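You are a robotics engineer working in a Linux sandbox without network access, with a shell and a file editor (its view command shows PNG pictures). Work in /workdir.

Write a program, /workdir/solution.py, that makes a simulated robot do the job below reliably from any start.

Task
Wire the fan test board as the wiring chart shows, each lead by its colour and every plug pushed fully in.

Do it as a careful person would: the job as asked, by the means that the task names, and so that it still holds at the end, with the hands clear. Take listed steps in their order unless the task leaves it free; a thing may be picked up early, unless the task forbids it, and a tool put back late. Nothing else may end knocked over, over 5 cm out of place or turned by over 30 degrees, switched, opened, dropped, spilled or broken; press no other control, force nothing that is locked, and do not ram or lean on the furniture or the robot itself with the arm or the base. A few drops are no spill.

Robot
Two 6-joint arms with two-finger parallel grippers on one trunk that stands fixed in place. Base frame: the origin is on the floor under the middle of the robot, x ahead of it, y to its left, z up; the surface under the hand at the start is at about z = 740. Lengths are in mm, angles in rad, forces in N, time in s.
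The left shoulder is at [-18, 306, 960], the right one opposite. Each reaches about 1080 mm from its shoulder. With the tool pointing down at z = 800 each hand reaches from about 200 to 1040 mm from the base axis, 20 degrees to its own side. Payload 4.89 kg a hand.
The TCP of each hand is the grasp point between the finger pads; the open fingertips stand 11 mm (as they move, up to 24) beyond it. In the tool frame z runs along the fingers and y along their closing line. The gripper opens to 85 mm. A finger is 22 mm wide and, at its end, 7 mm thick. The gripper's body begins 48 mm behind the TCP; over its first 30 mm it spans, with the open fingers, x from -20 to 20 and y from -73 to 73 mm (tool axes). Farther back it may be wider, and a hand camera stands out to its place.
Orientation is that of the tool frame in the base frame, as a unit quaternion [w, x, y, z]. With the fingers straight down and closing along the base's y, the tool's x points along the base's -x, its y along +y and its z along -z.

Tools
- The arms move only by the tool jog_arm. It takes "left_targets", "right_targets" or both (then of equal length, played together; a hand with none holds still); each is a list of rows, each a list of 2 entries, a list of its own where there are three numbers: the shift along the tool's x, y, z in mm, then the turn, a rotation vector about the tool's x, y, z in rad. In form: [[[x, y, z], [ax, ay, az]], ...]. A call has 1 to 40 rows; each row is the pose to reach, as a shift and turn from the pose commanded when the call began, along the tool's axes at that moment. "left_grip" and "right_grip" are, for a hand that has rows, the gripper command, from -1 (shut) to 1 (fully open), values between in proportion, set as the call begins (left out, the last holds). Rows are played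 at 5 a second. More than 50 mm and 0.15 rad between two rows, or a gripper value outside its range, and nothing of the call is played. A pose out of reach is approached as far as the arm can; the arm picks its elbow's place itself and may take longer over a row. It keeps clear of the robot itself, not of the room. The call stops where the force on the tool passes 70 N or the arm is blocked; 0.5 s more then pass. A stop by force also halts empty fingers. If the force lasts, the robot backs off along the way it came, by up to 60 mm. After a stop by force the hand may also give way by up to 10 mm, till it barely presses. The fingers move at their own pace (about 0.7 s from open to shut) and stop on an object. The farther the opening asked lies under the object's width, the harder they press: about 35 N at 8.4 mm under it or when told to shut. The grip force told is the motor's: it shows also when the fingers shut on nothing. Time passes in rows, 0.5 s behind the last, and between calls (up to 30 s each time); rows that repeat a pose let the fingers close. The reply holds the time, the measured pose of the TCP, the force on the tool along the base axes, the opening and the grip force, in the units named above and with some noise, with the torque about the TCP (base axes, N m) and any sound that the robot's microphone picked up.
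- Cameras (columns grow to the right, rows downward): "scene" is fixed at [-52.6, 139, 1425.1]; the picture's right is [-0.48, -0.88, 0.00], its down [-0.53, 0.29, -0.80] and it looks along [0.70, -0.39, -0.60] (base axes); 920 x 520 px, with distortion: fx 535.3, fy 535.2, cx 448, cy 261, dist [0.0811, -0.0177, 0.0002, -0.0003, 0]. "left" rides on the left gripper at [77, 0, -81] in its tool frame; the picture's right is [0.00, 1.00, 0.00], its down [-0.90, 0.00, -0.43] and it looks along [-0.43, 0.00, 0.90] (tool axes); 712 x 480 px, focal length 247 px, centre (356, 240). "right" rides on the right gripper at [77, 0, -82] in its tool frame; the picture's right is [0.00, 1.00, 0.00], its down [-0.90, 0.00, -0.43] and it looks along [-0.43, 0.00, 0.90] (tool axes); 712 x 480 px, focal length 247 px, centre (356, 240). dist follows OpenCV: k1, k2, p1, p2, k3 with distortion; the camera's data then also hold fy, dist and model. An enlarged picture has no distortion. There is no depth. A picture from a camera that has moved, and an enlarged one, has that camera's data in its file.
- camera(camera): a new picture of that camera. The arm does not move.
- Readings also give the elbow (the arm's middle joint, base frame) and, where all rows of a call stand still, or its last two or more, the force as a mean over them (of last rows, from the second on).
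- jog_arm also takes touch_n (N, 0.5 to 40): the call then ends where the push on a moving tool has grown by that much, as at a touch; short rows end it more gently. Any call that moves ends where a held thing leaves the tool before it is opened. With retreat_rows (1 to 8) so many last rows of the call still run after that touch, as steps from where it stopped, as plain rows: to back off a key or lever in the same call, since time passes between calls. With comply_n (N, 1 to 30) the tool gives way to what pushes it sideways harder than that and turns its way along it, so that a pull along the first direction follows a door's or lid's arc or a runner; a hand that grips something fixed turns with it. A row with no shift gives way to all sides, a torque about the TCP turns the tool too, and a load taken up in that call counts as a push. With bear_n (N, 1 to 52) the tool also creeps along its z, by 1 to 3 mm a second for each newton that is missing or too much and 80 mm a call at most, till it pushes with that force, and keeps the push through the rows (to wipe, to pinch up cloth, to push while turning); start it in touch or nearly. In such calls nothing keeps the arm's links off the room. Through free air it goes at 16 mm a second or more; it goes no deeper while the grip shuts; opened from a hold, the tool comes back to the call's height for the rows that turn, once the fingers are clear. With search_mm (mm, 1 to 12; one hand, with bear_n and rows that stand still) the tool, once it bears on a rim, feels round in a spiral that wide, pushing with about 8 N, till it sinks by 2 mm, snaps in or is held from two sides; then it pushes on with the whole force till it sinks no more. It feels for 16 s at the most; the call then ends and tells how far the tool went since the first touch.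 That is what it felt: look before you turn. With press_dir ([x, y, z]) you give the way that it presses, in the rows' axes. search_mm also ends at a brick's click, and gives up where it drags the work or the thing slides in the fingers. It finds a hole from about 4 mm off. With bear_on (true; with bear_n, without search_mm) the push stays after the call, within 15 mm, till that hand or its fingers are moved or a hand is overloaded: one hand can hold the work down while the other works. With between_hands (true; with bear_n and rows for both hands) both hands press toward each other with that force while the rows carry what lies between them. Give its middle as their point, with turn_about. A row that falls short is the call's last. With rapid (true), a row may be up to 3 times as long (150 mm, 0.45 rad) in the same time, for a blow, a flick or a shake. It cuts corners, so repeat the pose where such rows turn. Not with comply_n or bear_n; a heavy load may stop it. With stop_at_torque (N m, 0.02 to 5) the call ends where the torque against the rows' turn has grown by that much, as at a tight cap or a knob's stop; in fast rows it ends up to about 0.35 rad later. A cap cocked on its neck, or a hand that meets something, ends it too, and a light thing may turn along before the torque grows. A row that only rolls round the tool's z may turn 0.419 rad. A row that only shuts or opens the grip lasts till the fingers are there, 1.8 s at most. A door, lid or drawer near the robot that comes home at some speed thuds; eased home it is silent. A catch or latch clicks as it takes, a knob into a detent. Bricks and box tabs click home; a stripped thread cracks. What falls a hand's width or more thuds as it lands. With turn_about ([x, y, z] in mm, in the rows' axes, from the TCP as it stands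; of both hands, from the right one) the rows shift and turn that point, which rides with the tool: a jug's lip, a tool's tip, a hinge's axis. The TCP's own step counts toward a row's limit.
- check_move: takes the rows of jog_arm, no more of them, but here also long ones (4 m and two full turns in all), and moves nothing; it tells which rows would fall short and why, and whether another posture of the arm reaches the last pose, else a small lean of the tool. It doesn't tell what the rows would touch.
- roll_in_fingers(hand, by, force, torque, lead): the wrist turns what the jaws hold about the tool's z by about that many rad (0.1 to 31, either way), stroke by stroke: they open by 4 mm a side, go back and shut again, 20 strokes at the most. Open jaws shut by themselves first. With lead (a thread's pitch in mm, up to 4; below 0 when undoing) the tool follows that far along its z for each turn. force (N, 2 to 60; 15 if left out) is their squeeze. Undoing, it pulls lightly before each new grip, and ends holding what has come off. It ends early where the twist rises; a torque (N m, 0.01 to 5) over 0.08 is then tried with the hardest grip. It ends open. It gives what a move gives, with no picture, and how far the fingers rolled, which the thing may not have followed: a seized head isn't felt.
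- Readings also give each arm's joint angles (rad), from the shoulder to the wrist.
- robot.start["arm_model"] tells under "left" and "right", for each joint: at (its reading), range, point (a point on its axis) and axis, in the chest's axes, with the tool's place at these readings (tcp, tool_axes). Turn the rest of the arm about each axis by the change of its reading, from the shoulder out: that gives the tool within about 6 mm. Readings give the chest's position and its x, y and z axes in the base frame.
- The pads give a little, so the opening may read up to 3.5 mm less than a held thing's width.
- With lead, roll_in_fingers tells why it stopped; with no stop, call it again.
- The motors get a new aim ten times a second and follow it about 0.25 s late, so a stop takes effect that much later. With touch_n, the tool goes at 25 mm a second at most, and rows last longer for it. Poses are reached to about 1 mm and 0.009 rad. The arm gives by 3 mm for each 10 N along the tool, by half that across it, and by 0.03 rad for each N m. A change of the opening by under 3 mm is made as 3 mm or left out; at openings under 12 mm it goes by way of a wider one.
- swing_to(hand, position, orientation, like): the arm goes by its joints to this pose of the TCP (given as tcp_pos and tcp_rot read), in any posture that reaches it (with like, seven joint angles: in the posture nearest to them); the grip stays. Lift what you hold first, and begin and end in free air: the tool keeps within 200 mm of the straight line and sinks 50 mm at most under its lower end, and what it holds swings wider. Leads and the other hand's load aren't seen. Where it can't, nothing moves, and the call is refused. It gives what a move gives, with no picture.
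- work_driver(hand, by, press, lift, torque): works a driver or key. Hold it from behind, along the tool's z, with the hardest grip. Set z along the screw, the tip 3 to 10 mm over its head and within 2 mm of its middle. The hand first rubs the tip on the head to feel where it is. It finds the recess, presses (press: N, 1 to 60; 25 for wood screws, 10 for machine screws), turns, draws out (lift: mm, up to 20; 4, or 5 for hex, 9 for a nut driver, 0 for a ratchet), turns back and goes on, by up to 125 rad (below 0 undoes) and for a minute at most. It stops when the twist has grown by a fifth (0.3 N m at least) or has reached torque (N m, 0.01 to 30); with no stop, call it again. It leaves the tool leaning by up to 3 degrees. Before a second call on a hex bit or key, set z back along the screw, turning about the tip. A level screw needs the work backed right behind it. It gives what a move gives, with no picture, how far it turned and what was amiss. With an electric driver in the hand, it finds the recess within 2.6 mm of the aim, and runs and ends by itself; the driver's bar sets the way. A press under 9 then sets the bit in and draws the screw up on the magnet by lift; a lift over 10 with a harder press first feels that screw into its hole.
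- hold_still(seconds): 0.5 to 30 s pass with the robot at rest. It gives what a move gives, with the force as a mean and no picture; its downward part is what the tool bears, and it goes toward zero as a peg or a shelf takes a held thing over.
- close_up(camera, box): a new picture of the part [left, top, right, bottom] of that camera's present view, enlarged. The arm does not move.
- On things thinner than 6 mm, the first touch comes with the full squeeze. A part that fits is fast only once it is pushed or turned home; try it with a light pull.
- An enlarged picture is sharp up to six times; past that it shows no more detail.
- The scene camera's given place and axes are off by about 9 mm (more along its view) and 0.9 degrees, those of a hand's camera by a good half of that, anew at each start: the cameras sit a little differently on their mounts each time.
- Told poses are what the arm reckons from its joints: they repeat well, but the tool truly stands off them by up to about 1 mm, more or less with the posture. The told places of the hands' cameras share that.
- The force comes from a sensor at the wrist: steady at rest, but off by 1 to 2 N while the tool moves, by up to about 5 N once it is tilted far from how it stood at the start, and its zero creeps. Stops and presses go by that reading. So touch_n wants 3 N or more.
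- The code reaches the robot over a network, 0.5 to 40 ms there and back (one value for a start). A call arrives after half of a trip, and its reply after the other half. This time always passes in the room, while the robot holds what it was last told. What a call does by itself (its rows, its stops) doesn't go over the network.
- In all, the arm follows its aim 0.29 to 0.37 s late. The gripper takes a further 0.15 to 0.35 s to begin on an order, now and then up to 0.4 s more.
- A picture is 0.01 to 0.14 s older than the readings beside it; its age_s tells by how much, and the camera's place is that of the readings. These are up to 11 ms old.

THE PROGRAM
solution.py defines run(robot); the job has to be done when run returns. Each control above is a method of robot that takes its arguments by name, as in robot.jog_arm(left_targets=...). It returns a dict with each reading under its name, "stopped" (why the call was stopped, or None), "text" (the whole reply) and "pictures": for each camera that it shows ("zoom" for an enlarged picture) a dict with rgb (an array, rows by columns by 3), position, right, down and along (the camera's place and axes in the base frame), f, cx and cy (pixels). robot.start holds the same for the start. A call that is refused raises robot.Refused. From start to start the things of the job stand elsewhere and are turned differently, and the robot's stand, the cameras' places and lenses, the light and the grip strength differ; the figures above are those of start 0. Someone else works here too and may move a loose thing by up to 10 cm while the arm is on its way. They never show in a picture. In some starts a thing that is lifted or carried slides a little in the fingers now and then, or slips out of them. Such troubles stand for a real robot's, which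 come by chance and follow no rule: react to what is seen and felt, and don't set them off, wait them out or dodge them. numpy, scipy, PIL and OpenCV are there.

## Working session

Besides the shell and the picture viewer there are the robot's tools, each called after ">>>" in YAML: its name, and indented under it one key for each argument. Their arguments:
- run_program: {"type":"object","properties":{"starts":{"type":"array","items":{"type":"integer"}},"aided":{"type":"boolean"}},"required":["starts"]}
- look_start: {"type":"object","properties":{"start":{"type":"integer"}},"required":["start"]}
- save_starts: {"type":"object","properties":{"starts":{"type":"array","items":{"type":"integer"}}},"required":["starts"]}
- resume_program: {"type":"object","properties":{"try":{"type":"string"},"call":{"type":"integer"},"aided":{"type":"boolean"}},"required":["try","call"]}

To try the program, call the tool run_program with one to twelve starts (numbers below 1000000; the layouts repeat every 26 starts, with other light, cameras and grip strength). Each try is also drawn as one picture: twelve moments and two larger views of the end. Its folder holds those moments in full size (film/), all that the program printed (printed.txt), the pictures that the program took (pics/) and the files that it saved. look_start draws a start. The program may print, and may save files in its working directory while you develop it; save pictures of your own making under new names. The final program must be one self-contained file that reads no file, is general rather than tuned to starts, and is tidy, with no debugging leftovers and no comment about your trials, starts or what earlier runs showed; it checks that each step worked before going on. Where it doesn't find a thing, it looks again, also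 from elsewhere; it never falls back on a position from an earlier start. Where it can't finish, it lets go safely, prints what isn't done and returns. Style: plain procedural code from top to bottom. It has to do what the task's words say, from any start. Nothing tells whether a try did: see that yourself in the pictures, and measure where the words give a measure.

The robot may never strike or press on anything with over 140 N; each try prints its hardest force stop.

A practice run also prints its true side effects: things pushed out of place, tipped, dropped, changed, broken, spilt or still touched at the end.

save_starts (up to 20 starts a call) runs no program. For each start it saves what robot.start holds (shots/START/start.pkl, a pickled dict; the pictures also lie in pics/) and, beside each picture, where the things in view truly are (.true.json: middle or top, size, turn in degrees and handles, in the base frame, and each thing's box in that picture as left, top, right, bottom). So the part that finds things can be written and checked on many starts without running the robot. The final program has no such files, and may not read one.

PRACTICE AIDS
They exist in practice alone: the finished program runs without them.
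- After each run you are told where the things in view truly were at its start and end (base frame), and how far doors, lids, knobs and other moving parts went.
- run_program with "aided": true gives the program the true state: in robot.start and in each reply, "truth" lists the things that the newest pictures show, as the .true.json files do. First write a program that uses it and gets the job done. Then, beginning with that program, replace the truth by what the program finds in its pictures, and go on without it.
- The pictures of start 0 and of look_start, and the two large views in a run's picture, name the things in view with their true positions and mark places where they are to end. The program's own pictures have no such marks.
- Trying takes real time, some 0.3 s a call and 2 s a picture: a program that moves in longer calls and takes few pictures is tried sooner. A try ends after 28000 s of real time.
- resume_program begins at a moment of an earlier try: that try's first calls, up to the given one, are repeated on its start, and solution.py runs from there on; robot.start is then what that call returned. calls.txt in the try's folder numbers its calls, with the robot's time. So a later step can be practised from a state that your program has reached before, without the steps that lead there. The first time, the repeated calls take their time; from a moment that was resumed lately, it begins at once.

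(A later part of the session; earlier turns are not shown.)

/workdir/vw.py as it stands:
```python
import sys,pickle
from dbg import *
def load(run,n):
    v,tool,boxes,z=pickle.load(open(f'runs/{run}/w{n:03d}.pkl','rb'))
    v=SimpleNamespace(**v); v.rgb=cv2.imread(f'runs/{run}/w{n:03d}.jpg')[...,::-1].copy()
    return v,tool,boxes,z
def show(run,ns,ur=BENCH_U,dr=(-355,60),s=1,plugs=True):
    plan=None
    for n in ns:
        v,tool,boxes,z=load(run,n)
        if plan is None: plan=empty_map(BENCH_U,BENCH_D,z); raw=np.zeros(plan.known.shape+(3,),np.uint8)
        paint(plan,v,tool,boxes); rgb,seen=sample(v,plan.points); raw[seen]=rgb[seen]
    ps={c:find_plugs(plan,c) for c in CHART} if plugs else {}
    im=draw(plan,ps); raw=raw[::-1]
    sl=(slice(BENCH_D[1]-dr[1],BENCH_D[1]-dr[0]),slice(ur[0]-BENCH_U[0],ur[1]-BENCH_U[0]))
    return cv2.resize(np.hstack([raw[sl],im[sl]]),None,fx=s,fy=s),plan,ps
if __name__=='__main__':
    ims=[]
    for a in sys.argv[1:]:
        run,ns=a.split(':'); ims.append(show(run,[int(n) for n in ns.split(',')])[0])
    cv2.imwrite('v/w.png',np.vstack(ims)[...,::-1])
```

```bash
cd /workdir && cat src/e_act.py
```

```text
# ---------------------------------------------------------------- taking hold

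def hand_at(corner, rotation, height):
    """The pose that has the fingers' lowest corner over this place, at this height."""
    lowest = [np.copysign(FINGER_HALF_WIDTH, -rotation[2, 0]), 0, FINGER_REACH]
    return frame(np.array([*corner, height]) - rotation @ lowest, rotation)


def footprint(pose, opening):
    """Places on the bench that the open fingers come down on, or have between them."""
    half = opening / 2 + FINGER_THICKNESS + 1
    x, y = np.meshgrid(np.arange(-13, 14.0), np.arange(-half, half + 0.1))
    end = apply(pose, np.stack([x, y, np.full_like(x, FINGER_REACH)], -1))
    return (end - pose[:3, 2] * np.maximum(8 - end[..., 2:], 0) / -pose[2, 2])[..., :2]


def backed_off(pose, by):
    return shifted(pose, -by * pose[:3, 2])


def above(pose):
    """Where the hand begins to come down to a pose by the bench."""
    return shifted(backed_off(pose, 60), [0, 0, 25])


def come_down(job, pose, opening, landing=None):
    """Lower the open fingers to a pose by the bench, or to a landing from which they slide on to it.

    Returns whether nothing was in their way.
    """
    first = pose if landing is None else landing
    if not travel(job, above(first), backed_off(first, 35), opening=opening):
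        return False
    short = 0
    if not move(job, first, step=5, touch_n=3.5):
        here = tool_pose(job)
        move(job, shifted(here, [0, 0, 1]))
        short = here[2, 3] - first[2, 3] + 1
    if short > 5.5:
        return False
    return np.allclose(first, pose) or move(job, shifted(pose, [0, 0, short]), step=5, touch_n=14)


def shut(job):
    """Shut the fingers. Returns the width of what they hold."""
    move(job, opening=0, settle=3)
    return opening_of(job)


def let_go(job, opening=20):
    """Open the fingers a little and draw the hand back along them."""
    move(job, opening=opening, settle=2)
    move(job, backed_off(tool_pose(job), 60), step=25)


def set_down(job, level):
    """Lower the hand to this level, or till something touches, and leave what it holds there."""
    here = tool_pose(job)
    move(job, shifted(here, [0, 0, level - here[2, 3]]), step=5, touch_n=4)
    let_go(job)


# ---------------------------------------------------------------- plugging in

def plug_grip(at, heading, hold, back=13.5, opening=PLUG_WIDTH):
    """The hand on a lying plug, held in the attitude that it would have on one that points at the board."""
    height = 1 + abs(hold[2, 1]) * (opening / 2 + FINGER_THICKNESS)
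    return hand_at(at - back * forward(heading)[:2], turn("z", heading) @ hold, height)


def tip_in_tool(grip, at, heading):
    """Where the pin's tip is in the tool's frame once the fingers have centred and squared the plug."""
    lean = np.arcsin(abs(grip[2, 1]))
    tip = [*(at + PIN_TIP * forward(heading)[:2]), (np.cos(lean) + np.sin(lean)) * PLUG_WIDTH / 2]
    return apply(np.linalg.inv(grip), tip) * [1, 0, 1]


def pin_at(place, tip, rotation):
    """The pose in this attitude that has the held plug's tip at this place."""
    return frame(place - rotation @ tip, rotation)


def carry_poses(grip, tip, socket, rotation, withdrawal):
    """The hand's way from the grip, up and over the seated plugs, to just before the socket."""
    u = SOCKETS[socket]
    free = shifted(grip, withdrawal)
    start = apply(free, tip)
    lifted = shifted(free, [0, 0, CARRY_Z - start[2]])
    places = [[u + np.clip(start[0] - u, -40, 40), -40, CARRY_Z],
              [u, -PIN_GAP - 2, CARRY_Z - 8], [u, -PIN_GAP, SOCKET_Z]]
    return [free, lifted, shifted(lifted, [0, min(-75 - free[1, 3], 0), 0]),
            *(pin_at(place, tip, rotation) for place in places)]


def approaches(job, colour, plug):
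    """Ways to get the fingers round this plug without catching anything else, the best first.

    Where a cord crosses the plug, they land behind it and push the cord ahead as they slide up.
    The plug is then withdrawn from under whatever hangs over it, before it is lifted.
    """
    plan = job.bench
    along, aside = np.meshgrid(np.arange(-65, PIN_TIP + 3), np.arange(-20, 21.0), indexing="ij")
    offsets = np.stack([aside, along], -1) @ turn("z", plug.heading)[:2, :2].T
    places, aside = plug.at + offsets, np.abs(aside)
    beside = (outside_plug(offsets, plug.heading, plug.slant) > 2.5) & (aside > 6)
    pin = (along > BODY_HALF) & (aside < 4)
    others = read_map(plan, clutter_map(plan, colour, plug), places) * ~pin
    own = read_map(plan, plan.masks[colour], places) * beside
    bodies = read_map(plan, cv2.morphologyEx(any_lead(plan), cv2.MORPH_OPEN, np.ones((7, 7))), places)
    across = others * (aside < 5) + own * (aside < 11)
    level = np.dstack([places, np.full_like(along, SOCKET_Z)])[:, 14:-14]
    roofed = along[((across + others * (aside < 7)).sum(1) > 2.5)
                   | (clearance(level, 0, in_the_way(job)) < 3), 0]

    def under_hand(back, opening):
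        return (np.abs(along + back - 9) < 14) & (aside < opening / 2 + FINGER_THICKNESS + 1)

    found = []
    for back, opening, slide in product((13.5, 17, 11, 9), (24, 18), (0, 14, 26, 38)):
        grip, landing = under_hand(back, opening), under_hand(back + slide, opening)
        if (across[landing].sum() < 15 and (bodies * beside)[grip | landing].sum() < 15
                and (not slide or across[grip].sum() > 5)):
            brushed = (np.maximum(own, others) * np.where(aside < opening / 2 + 4, 1, 0.3))[landing].sum()
            cost = (min(brushed / 20, np.sqrt(brushed / 20)) + abs(back - 13.5) / 20
                    + 0.2 * (opening < 24) + 0.6 * bool(slide) + slide / 100)
            first = roofed[roofed > 5 - back - slide].min(initial=PIN_TIP + 5)
            found.append((cost, back, opening, slide, max(PIN_TIP + 5 - first, slide and slide + 15)))
    return sorted(found)


def grip_options(job, colour, plug, socket):
    """Ways to take this plug to this socket."""
    options = []
    for (trouble, back, opening, slide, withdraw), tilt, lean, flip in product(
            approaches(job, colour, plug)[:3], TILTS, LEANS, FLIPS):
        upright = attitude(0, tilt, flip)
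        grip = plug_grip(plug.at, plug.heading, turn("y", lean) @ upright, back)
        landing = plug_grip(plug.at, plug.heading, turn("y", lean) @ upright, back + slide, opening)
        tip = tip_in_tool(grip, plug.at, plug.heading)
        withdrawal = [0, 0, 4 if withdraw else 18] - withdraw * forward(plug.heading)
        for roll in ROLLS:
            rotation = turn("y", roll) @ upright
            way = carry_poses(grip, tip, socket, rotation, withdrawal)
            poses = [above(landing), grip, *way[1:], shifted(way[-1], [0, PIN_GAP + PIN_LENGTH, 0])]
            options.append(option(
                trouble + abs(tilt - TILTS[0]) + abs(roll) + 2.5 * abs(lean) + 0.1 * flip, poses,
                plug=plug, socket=socket, trouble=trouble, landing=landing, grip=grip,
                opening=opening, withdrawal=withdrawal, upright=upright, rotation=rotation))
    return options


def press(job, by):
    """Aim this much farther into the board. Returns how far the hand really went."""
    before = tool_pose(job)[1, 3]
    move(job, shifted(np.linalg.inv(job.arm.board) @ job.arm.aim, [0, by, 0]), step=4, settle=1)
    return tool_pose(job)[1, 3] - before


def ease_off(job):
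    move(job, tool_pose(job))


def press_till_snap(job, mouth):
    """Push the held plug on, step by step. Returns whether it snapped home.

    A plug that jams askew, once the hand has passed the level at which its pin enters the
    socket's mouth, is let go for a moment, so that the socket can straighten it.
    """
    limits = [24, 32, PUSH_LIMIT]
    for _ in range(20):
        if job.snapped or opening_of(job) < 6:
            break
        if -tool_force(job)[1] > limits[0]:
            limits.pop(0)
            depth = tool_pose(job)[1, 3] - mouth
            if not limits or depth > PIN_LENGTH + 3:
                break
            if depth > 4.5:
                ease_off(job)
                move(job, opening=16, settle=2)
                move(job, shifted(tool_pose(job), [0, min(6.5 - depth, 0), 0]))
                shut(job)
        press(job, 4)
    ease_off(job)
    return job.snapped


def level_plug(job, start, touch):
    """Turn the hand about the socket's mouth, if the plug that has found it hangs nose down.

    A raised cord makes a plug lie on its pin's tip. Held like that, it meets the board too
    low and sticks as soon as it enters. Returns how far the turn took the hand toward the board.
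    """
    here = tool_pose(job)
    rise = here[2, 3] - start[2, 3]
    if job.snapped or rise < 2.5 or here[1, 3] - touch[1, 3] > 6:
        return 0
    mouth = frame([0, 0, SOCKET_Z], turn("x", min(rise / PIN_LENGTH, 0.3)))
    move(job, mouth @ shifted(here, [0, 0, -SOCKET_Z]), step=2, settle=1)
    return tool_pose(job)[1, 3] - here[1, 3] + 4


def push_home(job):
    """Bring the held plug into the socket before it, feeling for the hole if it meets the rim.

    How far a seated plug drew the hand aside refines the board's place.
    """
    job.snapped = False
    start = tool_pose(job)
    mouth = start[1, 3] + PIN_GAP
    move(job, shifted(start, [0, PIN_GAP + PIN_LENGTH + 4, 0]), step=3, touch_n=4)
    if not job.snapped and press(job, 8) < 2.5 and tool_pose(job)[1, 3] < mouth + 7:
        ease_off(job)
        touch = tool_pose(job)
        move(job, settle=9, bear_n=12, search_mm=6, press_dir=touch[1, :3].tolist())
        job.arm.aim = measured_pose(job.reading, job.arm.name)
        if "sank" not in job.reading["text"] and not job.snapped:
            return False
        mouth += level_plug(job, start, touch)
    if press_till_snap(job, mouth):
        drawn = np.clip(tool_pose(job)[0, 3] - start[0, 3], -2, 2)
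        job.arm.board = job.arm.board @ board_frame(drawn / 2, 0, 0, 0)
    return job.snapped


def lay_aside(job, colour, choice, tip):
    """Lay the held plug down where it is easy to pick up again."""
    here = tool_pose(job)
    pin = apply(here, tip)
    raised = shifted(here, [0, min(-40 - pin[1], 0), CARRY_Z - pin[2]])
    options = []
    for cost, spot, heading in spots_for(job, colour, choice.plug, SLEEVE_END):
        place = np.array([*spot, PLUG_WIDTH / 2 + 1]) + PIN_TIP * forward(heading)
        laid = pin_at(place, tip, turn("z", heading) @ choice.upright)
        options.append(option(cost, [raised, shifted(laid, [0, 0, CARRY_Z - 7]), laid]))
    laying = confirmed(job, options)
    *way, laid = laying.poses if laying else (raised, shifted(choice.grip, [0, 0, CARRY_Z]), choice.grip)
    move(job, *way, step=10, touch_n=PULL_LIMIT)
    set_down(job, laid[2, 3])


def plug_in(job, colour, choice):
    """Pick a plug up and push it into its socket, or else lay it aside. Returns whether it was picked up.

    A plug that would tow its lead's other end far along the row is only laid aside, which
    opens the loop, so that the other end can be seated first.
    """
    reached = come_down(job, choice.grip, choice.opening, choice.landing)
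    if not reached or abs(shut(job) - PLUG_WIDTH) > 1.5:
        job.failed.append(choice.grip)
        let_go(job, choice.opening)
        return False
    grip = tool_pose(job)
    tip = tip_in_tool(grip, choice.plug.at, choice.plug.heading)
    way = carry_poses(grip, tip, choice.socket, choice.rotation, choice.withdrawal)
    towing = any(abs(other.at[0] - SOCKETS[choice.socket]) > CORD_LENGTH - 20
                 and np.linalg.norm(other.at - choice.plug.at) < 90
                 for other in other_plugs(job, colour, choice.plug))
    if move(job, *way[:2 if towing else None], step=10, touch_n=PULL_LIMIT) and not towing:
        if push_home(job):
            job.seated.add(choice.socket)
        else:
            move(job, way[-1], step=5)
    if choice.socket in job.seated or opening_of(job) < 2:
        let_go(job)
    else:
        lay_aside(job, colour, choice, tip)
    return True


def seat_options(socket, out):
    """Ways to take hold of a plug that stands so far out of this socket, and to push it home."""
    options = []
    for tilt, flip, roll in product(TILTS, FLIPS, ROLLS):
        hold = attitude(0, tilt, flip)
        tip = tip_in_tool(plug_grip(np.zeros(2), 0, hold), np.zeros(2), 0)
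        home = pin_at([SOCKETS[socket], PIN_LENGTH, SOCKET_Z], tip, turn("y", roll) @ hold)
        grip = shifted(home, [0, -out, 0])
        options.append(option(abs(tilt - TILTS[0]) + abs(roll) + 0.1 * flip, [above(grip), grip, home]))
    return options


def press_again(job, socket, out):
    """Take hold of a plug that stands out of its socket and push it home."""
    choice = confirmed(job, seat_options(socket, out))
    if choice is None:
        return False
    job.snapped = False
    if come_down(job, choice.poses[1], 20) and abs(shut(job) - PLUG_WIDTH) < 5:
        press_till_snap(job, choice.poses[2][1, 3] - PIN_LENGTH)
    let_go(job)
    return job.snapped


# ---------------------------------------------------------------- laying a lead out anew

def heading_of(way):
    return np.arctan2(-way[..., 0], way[..., 1])


def seats_of(job, colour):
    """Where this lead's cord leaves its seated plugs, seen from above."""
    return [np.array([SOCKETS[socket], SLEEVE_END - BODY_HALF])
            for socket in CHART[colour] if socket in job.seated]


def other_plugs(job, colour, plug):
    return [other for other in job.bench.plugs[colour] if np.linalg.norm(other.at - plug.at) > 6]


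def loose_cords(job, colour):
    """Stretches of a lead's cord, as places, headings and lengths from a loose plug's sleeve.

    There is one for each loose plug. If these show little of the cord, it is followed from its
    seated end too, and failing that from its far bend.
    """
    def toward_plug(start, heading, length):
        trace = trace_cord(plan, colour, start, heading)
        return [(at, way + np.pi, length - 5 * k) for k, (at, way) in enumerate(trace)
                if 40 < length - 5 * k < 240][::-1]

    plan, seats = job.bench, seats_of(job, colour)
    cords = [[(*point, 5 * k + 5) for k, point in enumerate(cord_of(plan, colour, plug))]
             for plug in plan.plugs[colour]]
    if seats and sum(map(len, cords)) < 36:
        start = seats[0] - [0, 10] - 46 * slant_at(plan, seats[0] - [0, 30])
        cords.append(max((toward_plug(start + [du, 0], 0.0, CORD_LENGTH) for du in (0, -6, 6)), key=len))
    showing = np.argwhere(cv2.blur(plan.masks[colour], (9, 9)) > 0.35)
    if len(showing) and sum(map(len, cords)) < 14:
        bend = plan.corner + showing[0, ::-1]
        if seats:
            away = bend - seats[0]
            cords.append(toward_plug(bend, np.copysign(1.6, away[0]), CORD_LENGTH - 1.1 * np.hypot(*away)))
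        else:
            cords += [toward_plug(bend, way, CORD_LENGTH / 2) for way in (-1.6, 1.6)]
    return cords


def pin_pinches(job, colour, plug):
    """Ways to pinch a plug by its pin, where a finger fits even beside a plug that lies close."""
    plan = job.bench
    clutter = np.maximum(clutter_map(plan, colour, plug), plan.masks[colour])
    stroke(plan, clutter, [plug.at, along_plug(plug, PIN_TIP)], 0, 9)
    options = []
    for tilt, flip in product((0.05, 0.3), FLIPS):
        ahead = BODY_HALF + 3 + PLUG_WIDTH * tilt
        at = along_plug(plug, ahead)
        pose = hand_at(at, attitude(plug.heading, tilt, flip), 0.5)
        caught = read_map(plan, clutter, footprint(pose, 12)).sum()
        options.append(option(1.5 + caught / 15 + tilt, [above(pose), pose], at=at, plug=plug,
                              length=SLEEVE_END - ahead, opening=12, heading=plug.heading))
    return options


def pinch_options(job, colour):
    """Ways to pinch a pin, or one strand of the cord: the closer behind a loose plug the better."""
    plan = job.bench
    others = clutter_map(plan, colour)
    cords = loose_cords(job, colour)
    twins = cords[1::-1] if len(plan.plugs[colour]) == 2 else []
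    options = [pinch for plug in plan.plugs[colour] for pinch in pin_pinches(job, colour, plug)]
    for cord, twin, plug in zip_longest(cords, twins, plan.plugs[colour]):
        for k in range(2, len(cord), 2):
            at, heading, length = cord[k]
            if at[1] < BENCH_D[0] + 10 or length > CORD_LENGTH * 0.6:
                break
            stretch = [point[0] for point in cord[max(k - 7, 0):k + 8]]
            clutter = np.maximum(others, stroke(plan, plan.masks[colour].copy(), stretch, 0, 11))
            if twin:
                stroke(plan, clutter, [point[0] for point in twin[:66 - k]], 1, 2)
            chord = cord[0][0] - at + 20 * forward(cord[0][1])[:2]
            at = at - 4 * slant_at(plan, at)
            for skew, tilt in product((0, 0.6, -0.6), (0.1, 0.4, -0.4, 0.7, -0.7, 0.95, -0.95)):
                corner = at - np.sign(tilt) * (2 + 8 * (abs(tilt) < 0.2)) * forward(heading + skew)[:2]
                poses = [hand_at(corner, attitude(heading + skew, tilt, flip), -1.0) for flip in FLIPS]
                opening = 24 if skew else 18
                caught = read_map(plan, clutter, footprint(poses[0], opening)).sum()
                cost = caught / 15 + length / 100 + 0.6 * abs(tilt) + abs(skew)
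                options += [option(cost, [above(pose), pose], at=at, plug=plug, length=length,
                                   opening=opening, heading=heading_of(chord)) for pose in poses]
    return options


def room_map(job, colour):
    """How far each place of the bench lies from the other leads, and from this one's hanging end."""
    plan = job.bench
    free = ((clutter_map(plan, colour) < 0.5) & plan.known).astype(np.uint8)
    for seat in seats_of(job, colour):
        stroke(plan, free, [seat, seat - [0, 150]], 0, 4)
    return cv2.distanceTransform(free, cv2.DIST_L2, 3)


def spot_costs(job, colour, room, tracks):
    """How ill it suits a plug to come along these tracks and lie at their ends."""
    u, d = tracks[:, -1].T
    gaps = read_map(job.bench, room, tracks)
    grazing = (np.maximum(1 - gaps[:, 1:] / 14, 0) * np.linalg.norm(np.diff(tracks, axis=1), axis=2)).sum(1)
    middle = np.mean(span(colour))
    costs = (np.maximum(32 - gaps[:, -1], 0) / 6 + np.maximum(70 - gaps[:, -1], 0) / 100 + grazing / 25
             + np.maximum(np.abs(d + 165) - 75, 0) / 25 + np.abs(u - middle) / 500
             + np.maximum(np.abs(u - middle) - np.ptp(span(colour)) / 2 - 160, 0) / 70)
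    for seat in seats_of(job, colour):
        costs += np.maximum(80 - (u - seat[0]) * np.sign(middle - seat[0]), 0) / 80
    return costs


def reach_costs(job, spots, headings):
    """How awkward it would be to pick plugs up that lie like this."""
    grips = [plug_grip(spot, heading, attitude(0, TILTS[0], flip))
             for spot, heading in zip(spots, headings) for flip in FLIPS]
    return np.minimum(strain(job.arm, grips, in_the_way(job))[0].reshape(-1, 2).min(1), 3)


def trail(plug, length, start, ends):
    """A plug's track and last heading, as its cord is drawn from one place to each of the ends.

    While the cord lies in a loop, the plug starts off backward along it.
    """
    apart = np.linalg.norm(plug.at - start)
    length = max(1.05 * apart, 0.75 * length)
    pull = np.linalg.norm(ends - plug.at, axis=1, keepdims=True) - length
    backward = -np.clip(0.4 * pull, 0, length - apart) * forward(plug.heading)[:2]
    track = [plug.at + part * backward for part in (0, 0.5, 1)]
    for part in np.linspace(0.05, 1, 20):
        hand = start + part * (ends - start)
        gap = track[-1] - hand
        track.append(hand + gap * length / np.maximum(np.linalg.norm(gap, axis=1, keepdims=True), length))
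    return np.stack(track, 1), np.where(pull[:, 0] > 10, heading_of(gap), plug.heading)


def overhang(places, others, length):
    """The cost of how near to the bench's edge so much cord would bulge between two places."""
    slack = np.sqrt(np.maximum((length + 30) ** 2 - ((places - others) ** 2).sum(-1), 0))
    return np.maximum(INNER_D - (places[..., 1] + others[..., 1] - slack) / 2, 0) / 30


def within_cord(job, colour, ends, length):
    """Which of these places a point of the cord can be taken to, this far behind a loose plug."""
    allowed = ((ends >= [BENCH_U[0] + 30, INNER_D]) & (ends < [BENCH_U[1] - 30, -75])).all(1)
    for seat in seats_of(job, colour):
        allowed &= np.linalg.norm(ends - seat, axis=1) < CORD_LENGTH - max(length, 0) - 45
    return allowed


def dragging_options(job, colour, pinch):
    """Ways to draw a lead over the bench by its cord, with its loose plugs trailing."""
    ends = np.array(list(product(range(-150, 651, 20), range(INNER_D, -119, 15))), float)
    ends = ends[np.linalg.norm(ends - pinch.at, axis=1) > 30]
    ends = ends[within_cord(job, colour, ends, pinch.length)]
    if pinch.length < 0 or not len(ends):
        return []
    near = pinch.plug or SimpleNamespace(at=pinch.at + (pinch.length + 15) * forward(pinch.heading)[:2],
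                                         heading=pinch.heading)
    plugs = [near, *other_plugs(job, colour, near), near][:len(open_sockets(job, colour))]
    room = room_map(job, colour)
    trails = [trail(plug, length, pinch.at, ends)
              for plug, length in zip(plugs, (pinch.length, CORD_LENGTH - pinch.length))]
    costs = 0.7 + np.linalg.norm(ends - pinch.at, axis=1) / 250
    spins = 0
    for plug, (track, headings) in zip(plugs, trails):
        idle = np.linalg.norm(track[:, -1] - plug.at, axis=1) < 20
        costs += spot_costs(job, colour, room, track) + 2 * idle / len(plugs)
        spins = spins + ~idle * wrap(headings - heading_of(plug.at - pinch.at)) / len(plugs)
    if len(plugs) == 2:
        first, second = (track[:, -1] for track, _ in trails)
        costs += (np.maximum(32 - np.linalg.norm(first - second, axis=1), 0) / 3
                  + overhang(ends, second, CORD_LENGTH - pinch.length))
    best = np.argsort(costs)[:150]
    costs[best] += np.mean([reach_costs(job, track[best, -1], ways[best]) for track, ways in trails], 0)
    options = []
    for k, part in product(sorted(best, key=costs.__getitem__)[:50], (1, 0.5, 0)):
        spin = turn("z", part * spins[k])
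        drawn = frame([*ends[k], 0] - spin @ [*pinch.at, 0], spin) @ pinch.poses[1]
        lift = [0, 0, min(10 + pinch.length / 4, 40)]
        options.append(option(
            pinch.cost + costs[k] + 0.3 * (1 - part) * abs(spins[k]),
            [*pinch.poses, shifted(pinch.poses[1], lift), shifted(drawn, lift), shifted(drawn, [0, 0, 8])],
            opening=pinch.opening))
    return options


def spots_for(job, colour, plug, length):
    """Where a plug may be laid that is held this far behind its sleeve, and which way pointing.

    The best come first, with their costs: they open the cord's loop and leave it on the bench.
    """
    others = other_plugs(job, colour, plug)
    seats = [SimpleNamespace(at=seat, heading=0.0) for seat in seats_of(job, colour)]
    anchor = [*seats, *others, plug][0]
    u, d, skews = (grid.ravel() for grid in np.meshgrid(
        np.arange(-100, 621, 20.0), np.arange(-270, -89, 20.0), [0, 0.5, -0.5, 1, -1]))
    spots = np.stack([u, d], 1)
    headings = heading_of(spots - anchor.at + 170 * forward(anchor.heading)[:2]) + skews
    ways = np.stack([-np.sin(headings), np.cos(headings)], 1)
    reach = length - SLEEVE_END
    ends = spots - reach * ways
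    room = room_map(job, colour)
    tracks = spots[:, None] - ways[:, None] * np.linspace(reach + 80, 0, 16)[:, None]
    costs = (spot_costs(job, colour, room, tracks) + 0.4 * np.abs(skews)
             + np.linalg.norm(spots - plug.at, axis=1) / 400 + 0.1 * np.abs(wrap(headings - plug.heading)))
    trails = [trail(other, CORD_LENGTH - length, plug.at, ends) for other in others]
    if not seats:
        rest = trails[0][0][:, -1] if trails else plug.at
        side = np.sign(plug.at[0] - anchor.at[0]) or np.sign(u - anchor.at[0])
        costs += (np.maximum(80 - side * (u - anchor.at[0]), 0) / 20 + overhang(spots, rest, CORD_LENGTH)
                  + sum(spot_costs(job, colour, room, track) for track, _ in trails))
    allowed = within_cord(job, colour, ends, length)
    best = [k for k in np.argsort(costs) if allowed[k]][:400]
    if not best:
        return []
    for track, facing in [(tracks, headings), *trails]:
        costs[best] += reach_costs(job, track[best, -1], facing[best])
    return [(costs[k], spots[k], headings[k]) for k in sorted(best, key=costs.__getitem__)[:40]]


def laying_options(job, colour, pinch):
    """Ways to lift a plug by its pin, or by the cord close behind it, and to lay it elsewhere."""
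    if pinch.plug is None or pinch.length > 70:
        return []
    reach = pinch.length - SLEEVE_END
    lift = np.array([0, 0, max(reach, 30) + 45])
    grip = pinch.poses[1]
    options = []
    for cost, spot, heading in spots_for(job, colour, pinch.plug, pinch.length):
        way = forward(heading)
        spin = turn("z", heading - pinch.heading)
        laid = frame([*spot, 0] - reach * way - spin @ [*pinch.at, 0], spin) @ grip
        poses = [*pinch.poses, shifted(grip, lift), shifted(laid, max(reach - 20, 15) * way + lift),
                 shifted(laid, 15 * way + [0, 0, 12]), shifted(laid, [0, 0, 8])]
        options.append(option(pinch.cost + cost, poses, opening=pinch.opening))
    return options


def spread_out(pinches):
    """The best few pinches that differ in their place or in the hand's attitude."""
    kept = []
    for pinch in pinches:
        if len(kept) < 6 and all(np.abs((pinch.poses[0] - other.poses[0])[:3] / [1, 1, 1, 30]).max() > 1
                                 for other in kept):
            kept.append(pinch)
    return kept


def lay_out(job, colour):
    """Move a lead by its cord or a pin, so that a loose plug lies clear of the others and in reach."""
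    pinches = feasible(job, pinch_options(job, colour))
    if not pinches:
        return
    places = np.array([pinches[0].at, *(plug.at for plug in job.bench.plugs[colour])])
    look_closer(job, (places.min(0) + places.max(0)) / 2, np.ptp(places, axis=0).max() / 2 + 50)
    options = []
    for pinch in spread_out(feasible(job, pinch_options(job, colour)) or pinches):
        options += laying_options(job, colour, pinch) + dragging_options(job, colour, pinch)
    choice = confirmed(job, options)
    if choice is None:
        return
    _, grip, *way = choice.poses
    width = shut(job) if come_down(job, grip, choice.opening) else np.inf
    if not 0.3 < width < 5.5:
        job.failed += [grip] * 2
    if width < 5.5:
        move(job, *way, step=10, touch_n=PULL_LIMIT)
        set_down(job, grip[2, 3] + 5)
    else:
        let_go(job)
```

```bash
cd /workdir && cat src/d_see.py; cat src/z_dbg.py; cat build.sh; cat mkres.py
```

```text
# ---------------------------------------------------------------- seeing the leads

def over_bench(layer, usable):
    """How far each value of a layer lies above the bench's value round about."""
    middle = np.median(layer[usable])
    levels = np.clip((layer - middle) * 100 + 128.5, 0, 255)
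    blanks = 255 * (np.indices(layer.shape).sum(0) % 2)
    around = cv2.medianBlur(np.where(usable, levels, blanks).astype(np.uint8), 45)
    return layer - middle - (around - 128.0) / 100


def beyond(value, level, width):
    """A soft step from 0 to 1 as the value passes the level."""
    return np.clip((value - level) / width + 0.5, 0, 1)


def near_white(rgb, bare):
    """How surely each pixel is far paler than the bench, or as pale as the camera can show."""
    weakest = np.log(rgb.min(-1) + 10)
    paleness = over_bench(weakest, bare)
    headroom = np.log(265) - weakest + paleness
    return beyond(paleness / np.clip(0.82 * headroom, 0.08, 0.35), 1, 0.2)


def colour_masks(rgb, usable):
    """How surely each pixel shows each lead's colour, judged against the bench's own colour."""
    cast = np.median(rgb[usable] / (rgb[usable].mean(-1, keepdims=True) + 1), axis=0)
    light = np.log(rgb / cast + 10)
    bare = usable & (np.ptp(light, axis=-1) < 0.25)
    bright = beyond(over_bench(light.mean(-1), bare), 0.13, 0.08)
    overexposed = beyond(rgb[..., :2].min(-1), 248, 6)
    washed_out = np.maximum(bright, overexposed)
    tint = (over_bench(light[..., 0] - light[..., 1], bare)
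            + 1j * over_bench(light[..., 1] - light[..., 2], bare))
    from_white = tint - WHITE_TINT
    nearest = np.abs(wrap(np.angle(from_white)[..., None] - np.radians(list(HUES.values())))).argmin(-1)
    vivid = np.minimum(np.abs(tint), np.abs(from_white))
    chroma = np.ptp(rgb / cast, axis=-1)
    unblurred = beyond(chroma / (cv2.dilate(chroma, np.ones((7, 7))) + 1), 0.36, 0.15)
    glare = beyond(over_bench(light.max(-1), bare), 0.13, 0.08) * beyond(np.abs(from_white), 0.07, 0.04)
    disc = cv2.getStructuringElement(cv2.MORPH_ELLIPSE, (11, 11))
    masks = {}
    for k, name in enumerate(HUES):
        plain = (nearest == k) * unblurred * beyond(vivid, 0.25 - 0.13 * washed_out * (name != "blue"), 0.1)
        beside = cv2.dilate(plain, disc)
        masks[name] = np.max([plain, (nearest == k) * glare * beside,
                              overexposed * cv2.erode(beside, disc)], 0)
    sheen = (nearest <= 1) * glare * (1 - beyond(vivid, 0.2, 0.06))
    fringe = cv2.dilate(np.maximum(masks["red"] * (1 - sheen), masks["yellow"]), np.ones((3, 3)))
    brown = (nearest <= 1) * beyond(tint.real, 0.11, 0.06) * (1 - fringe) * (1 - sheen)
    masks["brown"] = brown + sheen * cv2.dilate(brown, disc)
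    masks["red"] *= 1 - masks["brown"]
    white = np.maximum(bright * beyond(-tint.imag, 0.04, 0.04), near_white(rgb, bare))
    masks["white"] = white * (1 - np.max(list(masks.values()), 0))
    return {name: (mask * usable).astype(np.float32) for name, mask in masks.items()}


def box_corners(box):
    return np.array([[u, d, z] for u in box[:2] for d in box[2:4] for z in box[4:]], float)


def plug_box(socket):
    """The room that a plug takes up in this socket."""
    u = SOCKETS[socket]
    return [u - 6, u + 6, SLEEVE_END - BODY_HALF, 0, SOCKET_Z - 6, SOCKET_Z + 6]


def hidden(view, tool, boxes, points):
    """Which of these points lie behind the hand or one of the boxes in the picture."""
    cover = np.zeros(view.rgb.shape[:2], np.uint8)
    to_camera = np.linalg.inv(view.pose)
    for box in boxes:
        corners = box_corners(box)
        if apply(to_camera, corners)[:, 2].min() > 20 and box[0] > BENCH_U[0]:
            cv2.fillConvexPoly(cover, cv2.convexHull(project(view, corners).astype(np.int32)), 1)
    for *centre, radius in hand_spheres()[:-6]:
        centre = apply(tool, centre)
        size = 1.4 * radius * view.f / apply(to_camera, centre)[2]
        cv2.circle(cover, project(view, centre).astype(int).tolist(), int(size), 1, -1)
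    return cv2.remap(cover, project(view, points).astype(np.float32), None, cv2.INTER_NEAREST) > 0


def empty_map(u_range, d_range, z):
    """A chart of what lies at this height, one pixel to the mm: rows along d, columns along u."""
    u, d = np.meshgrid(np.arange(*u_range, dtype=float), np.arange(*d_range, dtype=float))
    return SimpleNamespace(
        points=np.stack([u, d, np.full_like(u, z)], -1), corner=np.array([u[0, 0], d[0, 0]]),
        masks={name: np.zeros(u.shape, np.float32) for name in CHART},
        known=np.zeros(u.shape, bool), slant=np.zeros((*u.shape, 2)), plugs={})


def paint(plan, view, tool, boxes):
    """Enter a picture into a map."""
    rgb, seen = sample(view, plan.points)
    usable = seen & ~hidden(view, tool, boxes, plan.points)
    if usable.sum() < 2000:
        return
    for name, mask in colour_masks(rgb, usable).items():
        plan.masks[name][usable] = mask[usable]
    rays = plan.points[usable] - view.pose[:3, 3]
    plan.slant[usable] = rays[:, :2] / rays[:, 2:]
    plan.known |= usable


def read_map(plan, layer, points):
    """A layer's values at board-frame points of any shape."""
    pixels = (np.asarray(points)[..., :2] - plan.corner).astype(np.float32)
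    rows = pixels.reshape(-1, pixels.shape[-2], 2)
    return cv2.remap(layer.astype(np.float32), rows, None, cv2.INTER_LINEAR).reshape(pixels.shape[:-1])


def stroke(plan, layer, points, value, width):
    """Draw a line through these places into one of a map's layers."""
    return cv2.polylines(layer, [np.round(points - plan.corner).astype(np.int32)], False, value, width)


def slant_at(plan, at):
    """How far a point seems to shift in the map for each mm that it lies lower."""
    return np.array([read_map(plan, plan.slant[..., k], [at])[0] for k in (0, 1)])


def any_lead(plan):
    return np.max(list(plan.masks.values()), 0)


def outside_plug(offsets, heading, slant, levels=(-1, -0.5, 0, 0.5, 1)):
    """How far these offsets from a plug's middle lie outside its outline, seen at this slant."""
    ahead = forward(heading)[:2]
    gaps = []
    for middle, half_length, half_width in ((0, BODY_HALF, 6.0), (-18.5, 4.5, 3.5), (-27, 4, 2.0)):
        for level in levels:
            local = offsets + level * half_width * slant
            gaps.append(np.maximum(np.abs(local @ ahead - middle) - half_length,
                                   np.abs(local @ [ahead[1], -ahead[0]]) - half_width))
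    return np.min(gaps, 0)


def fit_plug(plan, colour, near, headings, reach, front=np.inf, twin=None):
    """The pose of a plug's outline that agrees best with the map, close to a place.

    Other leads across it count for nothing, nor do its twin beside it or a white plug's shaded sides.
    """
    evidence = plan.masks[colour] - (1 - any_lead(plan)) * plan.known
    size = 36
    offsets = np.stack(np.meshgrid(*[np.arange(-size, size + 1.0)] * 2), -1)
    window = np.stack(np.meshgrid(*[np.arange(-size - reach, size + reach + 1.0)] * 2), -1)
    patch = read_map(plan, evidence, near + window)
    if twin:
        patch *= outside_plug(near + window - twin.at, twin.heading, twin.slant) > 1
    slant = slant_at(plan, near)
    fits = []
    for heading in headings:
        gap = outside_plug(offsets, heading, slant)
        on_top = outside_plug(offsets, heading, slant, [1]) < 0
        along = offsets @ forward(heading)[:2]
        weights = np.clip(-gap, -1, 1) * (gap < 4) * np.where(along < -15, 1.5, 1)
        weights *= (along > -31) & (along < front)
        weights *= on_top | (gap > 0) | (colour != "white")
        score = cv2.matchTemplate(patch, (weights / np.abs(weights).sum()).astype(np.float32),
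                                  cv2.TM_CCORR)
        for i, j, value in peaks(score, 0.1, 3)[:1]:
            fits.append(SimpleNamespace(at=near + [j - reach, i - reach], heading=wrap(heading),
                                        slant=slant, score=value))
    return max(fits, key=lambda fit: fit.score, default=None)


def trace_cord(plan, colour, at, heading):
    """Places along a cord, 5 mm apart from here on backward, each with the heading back to here."""
    bends = np.linspace(-0.6, 0.6, 13)
    cord, lost = [], 0
    while len(cord) < CORD_LENGTH / 5 - 2 and lost < 5:
        ways = np.array([-forward(heading + bend)[:2] for bend in bends])
        support = read_map(plan, plan.masks[colour], at + ways[:, None] * [[3], [5], [7], [10]]).mean(1)
        best = (np.convolve(support, [0.25, 0.5, 0.25], "same") - 0.2 * np.abs(bends)).argmax()
        at, heading = at + 5 * ways[best], heading + bends[best]
        lost = 0 if support[best] > 0.3 else lost + 1
        cord.append((at, heading))
    return cord[:len(cord) - lost]


def along_plug(plug, distance):
    return plug.at + distance * forward(plug.heading)[:2]


def cord_of(plan, colour, plug):
    return trace_cord(plan, colour, along_plug(plug, SLEEVE_END), plug.heading)


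def plug_near(plan, colour, near, reach, twin=None):
    """The likeliest plug round about a place, or None. Unless it is plain, its cord must show too."""
    rough = fit_plug(plan, colour, near, np.radians(np.arange(0, 360, 10)), reach, twin=twin)
    if rough is None:
        return None
    for flip in (0, np.pi):
        headings = rough.heading + flip + np.radians(np.arange(-8, 9))
        fit = fit_plug(plan, colour, rough.at, headings, 5, twin=twin)
        if fit and (fit.score > 0.88 or fit.score > 0.5 and len(cord_of(plan, colour, fit)) >= 5):
            return fit
    return None


def find_plugs(plan, colour):
    """The plugs of this colour that lie in a map, clearest first. An unclear one may be one of a pair."""
    fits = []
    for i, j, _ in peaks(cv2.GaussianBlur(plan.masks[colour], (0, 0), 5.5), 0.45, 13)[:8]:
        fit = plug_near(plan, colour, plan.corner + [j, i], 9)
        fits.append(fit)
        if fit and fit.score < 0.85 and (twin := plug_near(plan, colour, fit.at, 30, fit)):
            fits += [twin, plug_near(plan, colour, fit.at, 9, twin)]
    plugs = []
    for fit in sorted(filter(None, fits), key=lambda fit: -fit.score):
        if fit.score > 0.63 and all(np.linalg.norm(fit.at - plug.at) > 10 for plug in plugs):
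            plugs.append(fit)
    return plugs


def note_plugs(job):
    """Find the loose plugs in the bench's map."""
    for colour in CHART:
        count = len(open_sockets(job, colour))
        job.bench.plugs[colour] = find_plugs(job.bench, colour)[:count] if count else []


def clutter_map(plan, colour, own=None):
    """What a finger must not come down on: other leads, and the pins of all plugs but this one."""
    clutter = np.max([mask for name, mask in plan.masks.items() if name != colour], 0)
    for plugs in plan.plugs.values():
        for plug in plugs:
            if plug is not own:
                stroke(plan, clutter, [along_plug(plug, BODY_HALF), along_plug(plug, PIN_TIP)], 1, 4)
    return clutter


def plug_stands_out(plan, colour, socket):
    """How far a plug of this colour stands out of the socket, by its rear end. None if there is none."""
    fit = fit_plug(plan, colour, np.array([SOCKETS[socket], -BODY_HALF - 5]), [0.0], 11, front=-2)
    if fit is None or fit.score < 0.5 or abs(fit.at[0] - SOCKETS[socket]) > 4:
        return None
    return -BODY_HALF - fit.at[1]


def looks_empty(job, socket):
    """Whether this socket's whole ring shows from the front."""
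    u = SOCKETS[socket]
    choice = confirmed(job, [option(abs(heading), [viewpoint([u, 0, SOCKET_Z], 230, heading, 0.6)])
                             for heading in (0, 0.4, -0.4, 0.8, -0.8)])
    if choice is None or not travel(job, choice.poses[0], opening=22):
        return False
    view = look(job, [[u - 50, 0, SOCKET_Z], [u + 50, 0, SOCKET_Z]])
    return len(find_rings(view, u - 7, u + 7, 7)) > 0


def in_the_way(job):
    """The board's parts and the seated plugs, as boxes."""
    return np.array([*OBSTACLES, *map(plug_box, job.seated)], float)


def overlook(job, target, height, headings=(0, 0.8, -0.8, 1.5, -1.5), tilts=(0, -0.3, 0.3)):
    """Bring the camera to this height, as nearly over the target as it can. Returns whether it got there."""
    mount = job.arm.mount
    steps = (0, 40, -40, 90, -90, 150, -150, 230, -230)
    options = []
    for heading, tilt in product(headings, tilts):
        rotation = attitude(heading, tilt)
        for du, dd in product(steps, steps):
            eye = np.array([target[0] + du, target[1] + dd, height])
            x, y, z = (rotation @ mount[:3, :3]).T @ (target - eye)
            if abs(x) < 0.8 * z and -0.65 * z < y < -0.1 * z:
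                pose = frame(eye - rotation @ mount[:3, 3], rotation)
                options.append(option(np.hypot(du, dd) / 100 + 0.4 * abs(heading) + abs(tilt), [pose]))
    choice = confirmed(job, options)
    return choice is not None and travel(job, choice.poses[0], opening=22)


def scan(job, plan, u_range, d_range, boxes):
    """Take an enlarged picture of this part of a map and enter it."""
    corners = [[u, d, plan.points[0, 0, 2]] for u in u_range for d in d_range]
    paint(plan, look(job, corners), tool_pose(job), boxes)


def survey(job):
    """Map the whole bench afresh from high above."""
    overlook(job, np.array([250, -235, 0.0]), 400, [0], [0])
    job.bench = empty_map(BENCH_U, BENCH_D, PLUG_WIDTH / 2)
    for half in ((BENCH_U[0], 270), (230, BENCH_U[1])):
        scan(job, job.bench, half, (BENCH_D[0], 70), in_the_way(job))
    note_plugs(job)


def look_closer(job, at, reach=95):
    """Map a part of the bench again from right above it."""
    overlook(job, np.array([*at, 0.0]), 270)
    scan(job, job.bench, (at[0] - reach, at[0] + reach), (at[1] - reach, at[1] + reach),
         in_the_way(job))
    note_plugs(job)




# ======== DEBUG ========
import pickle as _pk, time as _tm, traceback as _tb
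_log=open('log.txt','w'); _J={}; _n=[0]; _calls=[0]
def _L(*a):
    j=_J.get('job'); print('%6.1f'%(j.reading['time_s'] if j else 0),*a,file=_log,flush=True)
_r=lambda x,k=1: np.round(np.asarray(x,float),k).tolist()
def _pl(p): return None if p is None else '(%.0f %.0f h%d s%.2f)'%(*p.at,np.degrees(p.heading),p.score)
def _wrap(name,before=None,after=None):
    f=globals()[name]
    def g(*a,**k):
        if before: before(*a,**k)
        r=f(*a,**k)
        if after: after(r,*a,**k)
        return r
    globals()[name]=g
class _Proxy:
    def __init__(s,robot): s._r=robot; s.start=robot.start; s.Refused=robot.Refused
    def __getattr__(s,n):
        f=getattr(s._r,n)
        def g(**k):
            _calls[0]+=1
            try: r=f(**k)
            except s.Refused as e: _L('REFUSED',n,e); raise
            if n=='check_move' and 'every row is in reach' not in r['text']: _J['why']=__import__('re').sub(r'(, \d+)+','..',r['text'].replace('\n',' '))[:150]
            return r
        return g
def _mv(r,job,*t,**k):
    _J['job']=job
    if ('touch_n' in k or 'bear_n' in k or not r or k.get('opening')==0):
        T=tool_pose(job); txt=job.reading['text']
        extra=[l for l in txt.split('\n') if not l.startswith(('left_','right_','time_s','chest','right joints','left joints'))]
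        _L('   mv','ok' if r else 'STOP',{a:b for a,b in k.items() if a in('touch_n','bear_n','opening')},'at',_r(T[:3,3]),'to',_r(t[-1][:3,3]) if t else '', 'F',_r(tool_force(job)),'op',opening_of(job),' | '.join(extra)[:230])
_wrap('move',after=_mv)
def _pt(r,plan,view,tool,boxes):
    _n[0]+=1
    cv2.imwrite('w%03d.jpg'%_n[0],view.rgb[...,::-1],[1,97])
    v=SimpleNamespace(**vars(view)); v.rgb=None
    _pk.dump((vars(v),tool,boxes,plan.points[0,0,2]),open('w%03d.pkl'%_n[0],'wb'))
_wrap('paint',after=_pt)
def _sv0(job):
    _pk.dump(({k:v for k,v in vars(job).items() if k not in('robot','reading','bench')},{k:{a:b for a,b in v.items() if a!='rgb'} for k,v in job.robot.start['pictures'].items()}),open('c%04d.pkl'%_calls[0],'wb')); _J['c']=_calls[0]
def _sv1(r,job):
    c=_J.pop('laid',None)
    if c: _L('   landed',[_pl(p) for p in job.bench.plugs[c]])
    _L('survey c%d w%d'%(_J['c'],_n[0]))
_wrap('survey',before=_sv0,after=_sv1)
_wrap('look_closer',after=lambda r,job,at,*a:_L(' closer',_r(at,0),'w',_n[0]))
_wrap('seat_one',before=lambda job,c:_L('SEAT',c,[_pl(p) for p in job.bench.plugs[c]]))
_wrap('calibrate',after=lambda r,job:_L('ARM',job.arm.name,r,_r(job.arm.board[:3,3]),_r(job.arm.camera_fix[:3,3])))
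_wrap('looks_empty',after=lambda r,job,s:_L('EMPTY?',s,r))
def _pi(job,col,c):
    R=c.rotation; _L(' plug_in',_pl(c.plug),c.socket,'tilt %.2f roll %.2f'%(np.arcsin(R[1,2]),-np.arctan2(R[0,2],-R[2,2])),'flip' if R[1,0]>0 else '','op',c.opening,*(['lean %.2f'%abs(c.grip[2,1])]*int(abs(c.grip[2,1])>.1)),*(['slide %.0f wd %.0f'%(np.linalg.norm((c.grip-c.landing)[:2,3]),np.linalg.norm(c.withdrawal[:2]))]*int(c.withdrawal[2]<9)),'cost %.2f'%c.cost)
_wrap('plug_in',before=_pi,after=lambda r,job,col,c:_L(' SEATED' if c.socket in job.seated else ' MOVED' if r else ' FAILED',c.socket))
_wrap('lay_aside',before=lambda job,c,*a:(_J.update(laid=c),_L('ASIDE')))
_wrap('lay_out',before=lambda job,c:(_J.update(laid=c),_L('LAY',c,[_pl(p) for p in job.bench.plugs[c]])))
def _cf(r,job,o):
    if r is None or 'why' in _J: _L('  unconfirmed',len(o),r is not None,_J.pop('why',''))
    if r is not None and __import__('sys')._getframe(2).f_code.co_name in('lay_out','lay_aside'): _L('  lay',{3:'aside',5:'drag',6:'lift'}[len(r.poses)],_r(r.poses[1][:2,3],0),'to',_r(r.poses[-1][:2,3],0),'cost %.2f'%r.cost)
_wrap('confirmed',after=_cf)
def _hand(job):
    _J['h']=_J.get('h',0)+1
def _ph0(job): _J['s']=tool_pose(job); _J['pr']=[]; _hand(job)
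_wrap('press',after=lambda r,job,by:_J.setdefault('pr',[]).append('%.1f/%d'%(tool_pose(job)[1,3]-_J['s'][1,3]-PIN_GAP,-tool_force(job)[1])) or _J.update(F=tool_force(job)))
_wrap('push_home',before=_ph0,after=lambda r,job:_L('  push',r,'h',_J['h'],' '.join(_J['pr']),'delta',_r(tool_pose(job)[:3,3]-_J['s'][:3,3]-[0,PIN_GAP,0]),'F',_r(_J.get('F',0),0)))
_wrap('level_plug',before=lambda job,s,t:_J.setdefault('pr',[]).append('rise%.1f'%(tool_pose(job)-s)[2,3]),after=lambda r,job,s,t:(_J['pr'].append('L%.1f'%r),r and _hand(job)))
_wrap('shut',after=lambda r,job:_J.setdefault('pr',[]).append('R%.1f'%r))
_wrap('plug_stands_out',after=lambda r,plan,c,s:_J.setdefault('ins',[]).append(r if r is None else round(float(r),1)))
_wrap('check_row',after=lambda r,job,s:_L('ROW w',_n[0],_J.pop('ins',None)))
_run=run
def run(robot):
    try: _run(_Proxy(robot))
    except Exception:
        _L(_tb.format_exc()); print(_tb.format_exc()[-600:])
    _L('END cpu %.0f'%_tm.process_time())
cd /workdir; cat src/[a-f]_*.py > lib.py; if [ "$1" = final ]; then cp lib.py solution.py; else cat lib.py src/z_dbg.py > solution.py; fi; python -c "import lib"
"""mkres.py RUN CALL 'python statements using job' -> solution.py for resume_program"""
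import sys,base64,os
os.system('sh build.sh')
run,call,code=sys.argv[1],int(sys.argv[2]),sys.argv[3]
b=base64.b64encode(open(f'runs/{run}/c{call:04d}.pkl','rb').read()).decode()
open('solution.py','a').write(f'''
import base64 as _b
def _run(robot):
    st,pics=_pk.loads(_b.b64decode("{b}"))
    job=SimpleNamespace(robot=robot,reading=robot.start,bench=None,**st)
    robot.start={{'pictures':{{k:dict(v,rgb=None) for k,v in pics.items()}}}}
    _calls[0]={call}
'''+''.join('    '+l+'\n' for l in code.split('\n')))
```

```bash
cd /workdir && cat ed.py && cat t4.py | head -40 && cat lg.py && ls runs/039_start75 | head -20 && ls runs | tail -26 | tr '\n' ' '
```

```text
def sub(f,a,b):
    f='src/'+f; s=open(f).read(); assert s.count(a)==1,(f,s.count(a),a); open(f,'w').write(s.replace(a,b))
def between(f,a,b,new):
    f='src/'+f; s=open(f).read(); i=s.index(a); j=s.index(b,i) if b else len(s); open(f,'w').write(s[:i]+new+s[j:])
from vw import *
import time,re,sys,glob
class Fake:
    def check_move(s,**k): return {'text':'every row is in reach'}
def setmap(job,run,ns):
    job.bench=empty_map(BENCH_U,BENCH_D,6)
    for n in ns: paint(job.bench,*load(run,n)[:3])
    note_plugs(job)
def job_at(run,c=None,ns=None):
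    f=sorted(glob.glob(f'runs/{run}/c0*.pkl'))[0] if c is None else f'runs/{run}/c{c:04d}.pkl'
    d,pics=pickle.load(open(f,'rb')); job=SimpleNamespace(**d); job.robot=Fake()
    if ns is None:
        w=2 if c is None else int(re.search(r'survey c%d w(\d+)'%c,open(f'runs/{run}/log.txt').read())[1]); ns=(w-1,w)
    setmap(job,run,ns); return job
def desc(ch):
    if ch is None: return '-'
    return '%.1f'%ch.cost+('L%d'%(100*abs(ch.grip[2,1])) if abs(ch.grip[2,1])>.1 else '')+('s%d'%np.linalg.norm((ch.grip-ch.landing)[:2,3]) if ch.withdrawal[2]<9 else '')
RUNS='016_start1 016_start2 016_start3 016_start4 013_start5 016_start7 016_start8 016_start9 013_start10 016_start11 016_start12 016_start13 013_start14 013_start16'.split()
if __name__=='__main__':
  for run in RUNS:
    job=job_at(run); out=[]; t=time.time()
    for c in ('white','red','purple'):
        r=[]
        for p in sorted(job.bench.plugs[c],key=lambda p:p.at[0]):
            s=open_sockets(job,c)[-1]
            r.append(desc(easiest(job,grip_options(job.bench,c,p,s))))
        out.append(c[:2]+' '+'/'.join(r))
    print(run[9:],' '.join(out),'%.0fs'%(time.time()-t),next_lead(job,list(CHART)),flush=True)
import sys,re
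f=sys.argv[1]; a=float(sys.argv[2]) if len(sys.argv)>2 else 0; b=float(sys.argv[3]) if len(sys.argv)>3 else 1e9
full=len(sys.argv)>4; sv=''; out=[]
for l in open(f'runs/{f}/log.txt'):
    try: t=float(l[:7])
    except: out.append(l.rstrip()); continue
    if not a<=t<=b: continue
    l=l.rstrip()
    if 'survey' in l and not full: sv=' '.join(l.split()[-2:]); continue
    if ' mv ' in l:
        if not full:
            if ' ok ' in l and "'opening': 0" not in l: continue
            if "'opening': 0" in l and re.search(r'op (1[12]|[23])\.',l): continue
            if "'touch_n': 4}" in l or 'snap' in l: continue
            m=re.search(r"'touch_n': 3.5} at \[\S+ \S+ (\S+)\] to \[\S+ \S+ (\S+)\]",l)
            if m and float(m[1])-float(m[2])<2.2: continue
        l=re.sub(r'stopped in row \d+ \(\w+ hand\): ','',l)
        l=l.replace('the force on the tool changed by as much as was asked','TOUCH').replace('; the commanded pose now lies on the row\'s line, as far along as the tool got','').replace('; the commanded pose is now the measured one','').replace('it sank and bears again, or is held from two sides','SANK').replace(' tool went since the first touch','').replace('hand out of reach, approached as far as the arm can','OOR')
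        l=re.sub(r"[{}']",'',l)
    elif not full and (' closer' in l or 'SEATED' in l): continue
    if ('SEAT ' in l or 'LAY ' in l) and not full: l+=' '+sv
    l=re.sub(r' +',' ',l).replace("'","")
    if not full:
        if 'SEAT ' in l: l=re.sub(r'\[.*\]',lambda m:'n%d'%m[0].count('('),l)
        if any(k in l for k in (' plug_in',' push ',' lay ',' landed')) and out:
            l=re.sub(r'^ ?[\d.]+ ','',l); l=re.sub(r' delta.*','',l) if 'push True' in l else l
            out[-1]+=' | '+l.replace('plug_in ','').replace('tilt 0.35 ','').replace('roll -0.00 ','').replace('roll 0.00 ','').replace('op 24 ','').replace('push True ','ok '); continue
    out.append(l)
print('\n'.join(l[:260] for l in out))
c0013.pkl
c0033.pkl
c0046.pkl
c0060.pkl
c0077.pkl
c0098.pkl
c0117.pkl
c0136.pkl
c0156.pkl
c0175.pkl
c0194.pkl
c0213.pkl
c0232.pkl
c0252.pkl
c0269.pkl
c0298.pkl
c0311.pkl
c0343.pkl
c0361.pkl
c0382.pkl
027_start71 027_start72 039_start118 039_start202 039_start259 039_start379 039_start71 039_start73 039_start74 039_start75 039_start76 039_start79 039_start81 039_start82 040_start83 040_start84 040_start85 040_start86 040_start87 040_start88 040_start89 040_start90 040_start91 040_start92 040_start93 040_start94 
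```

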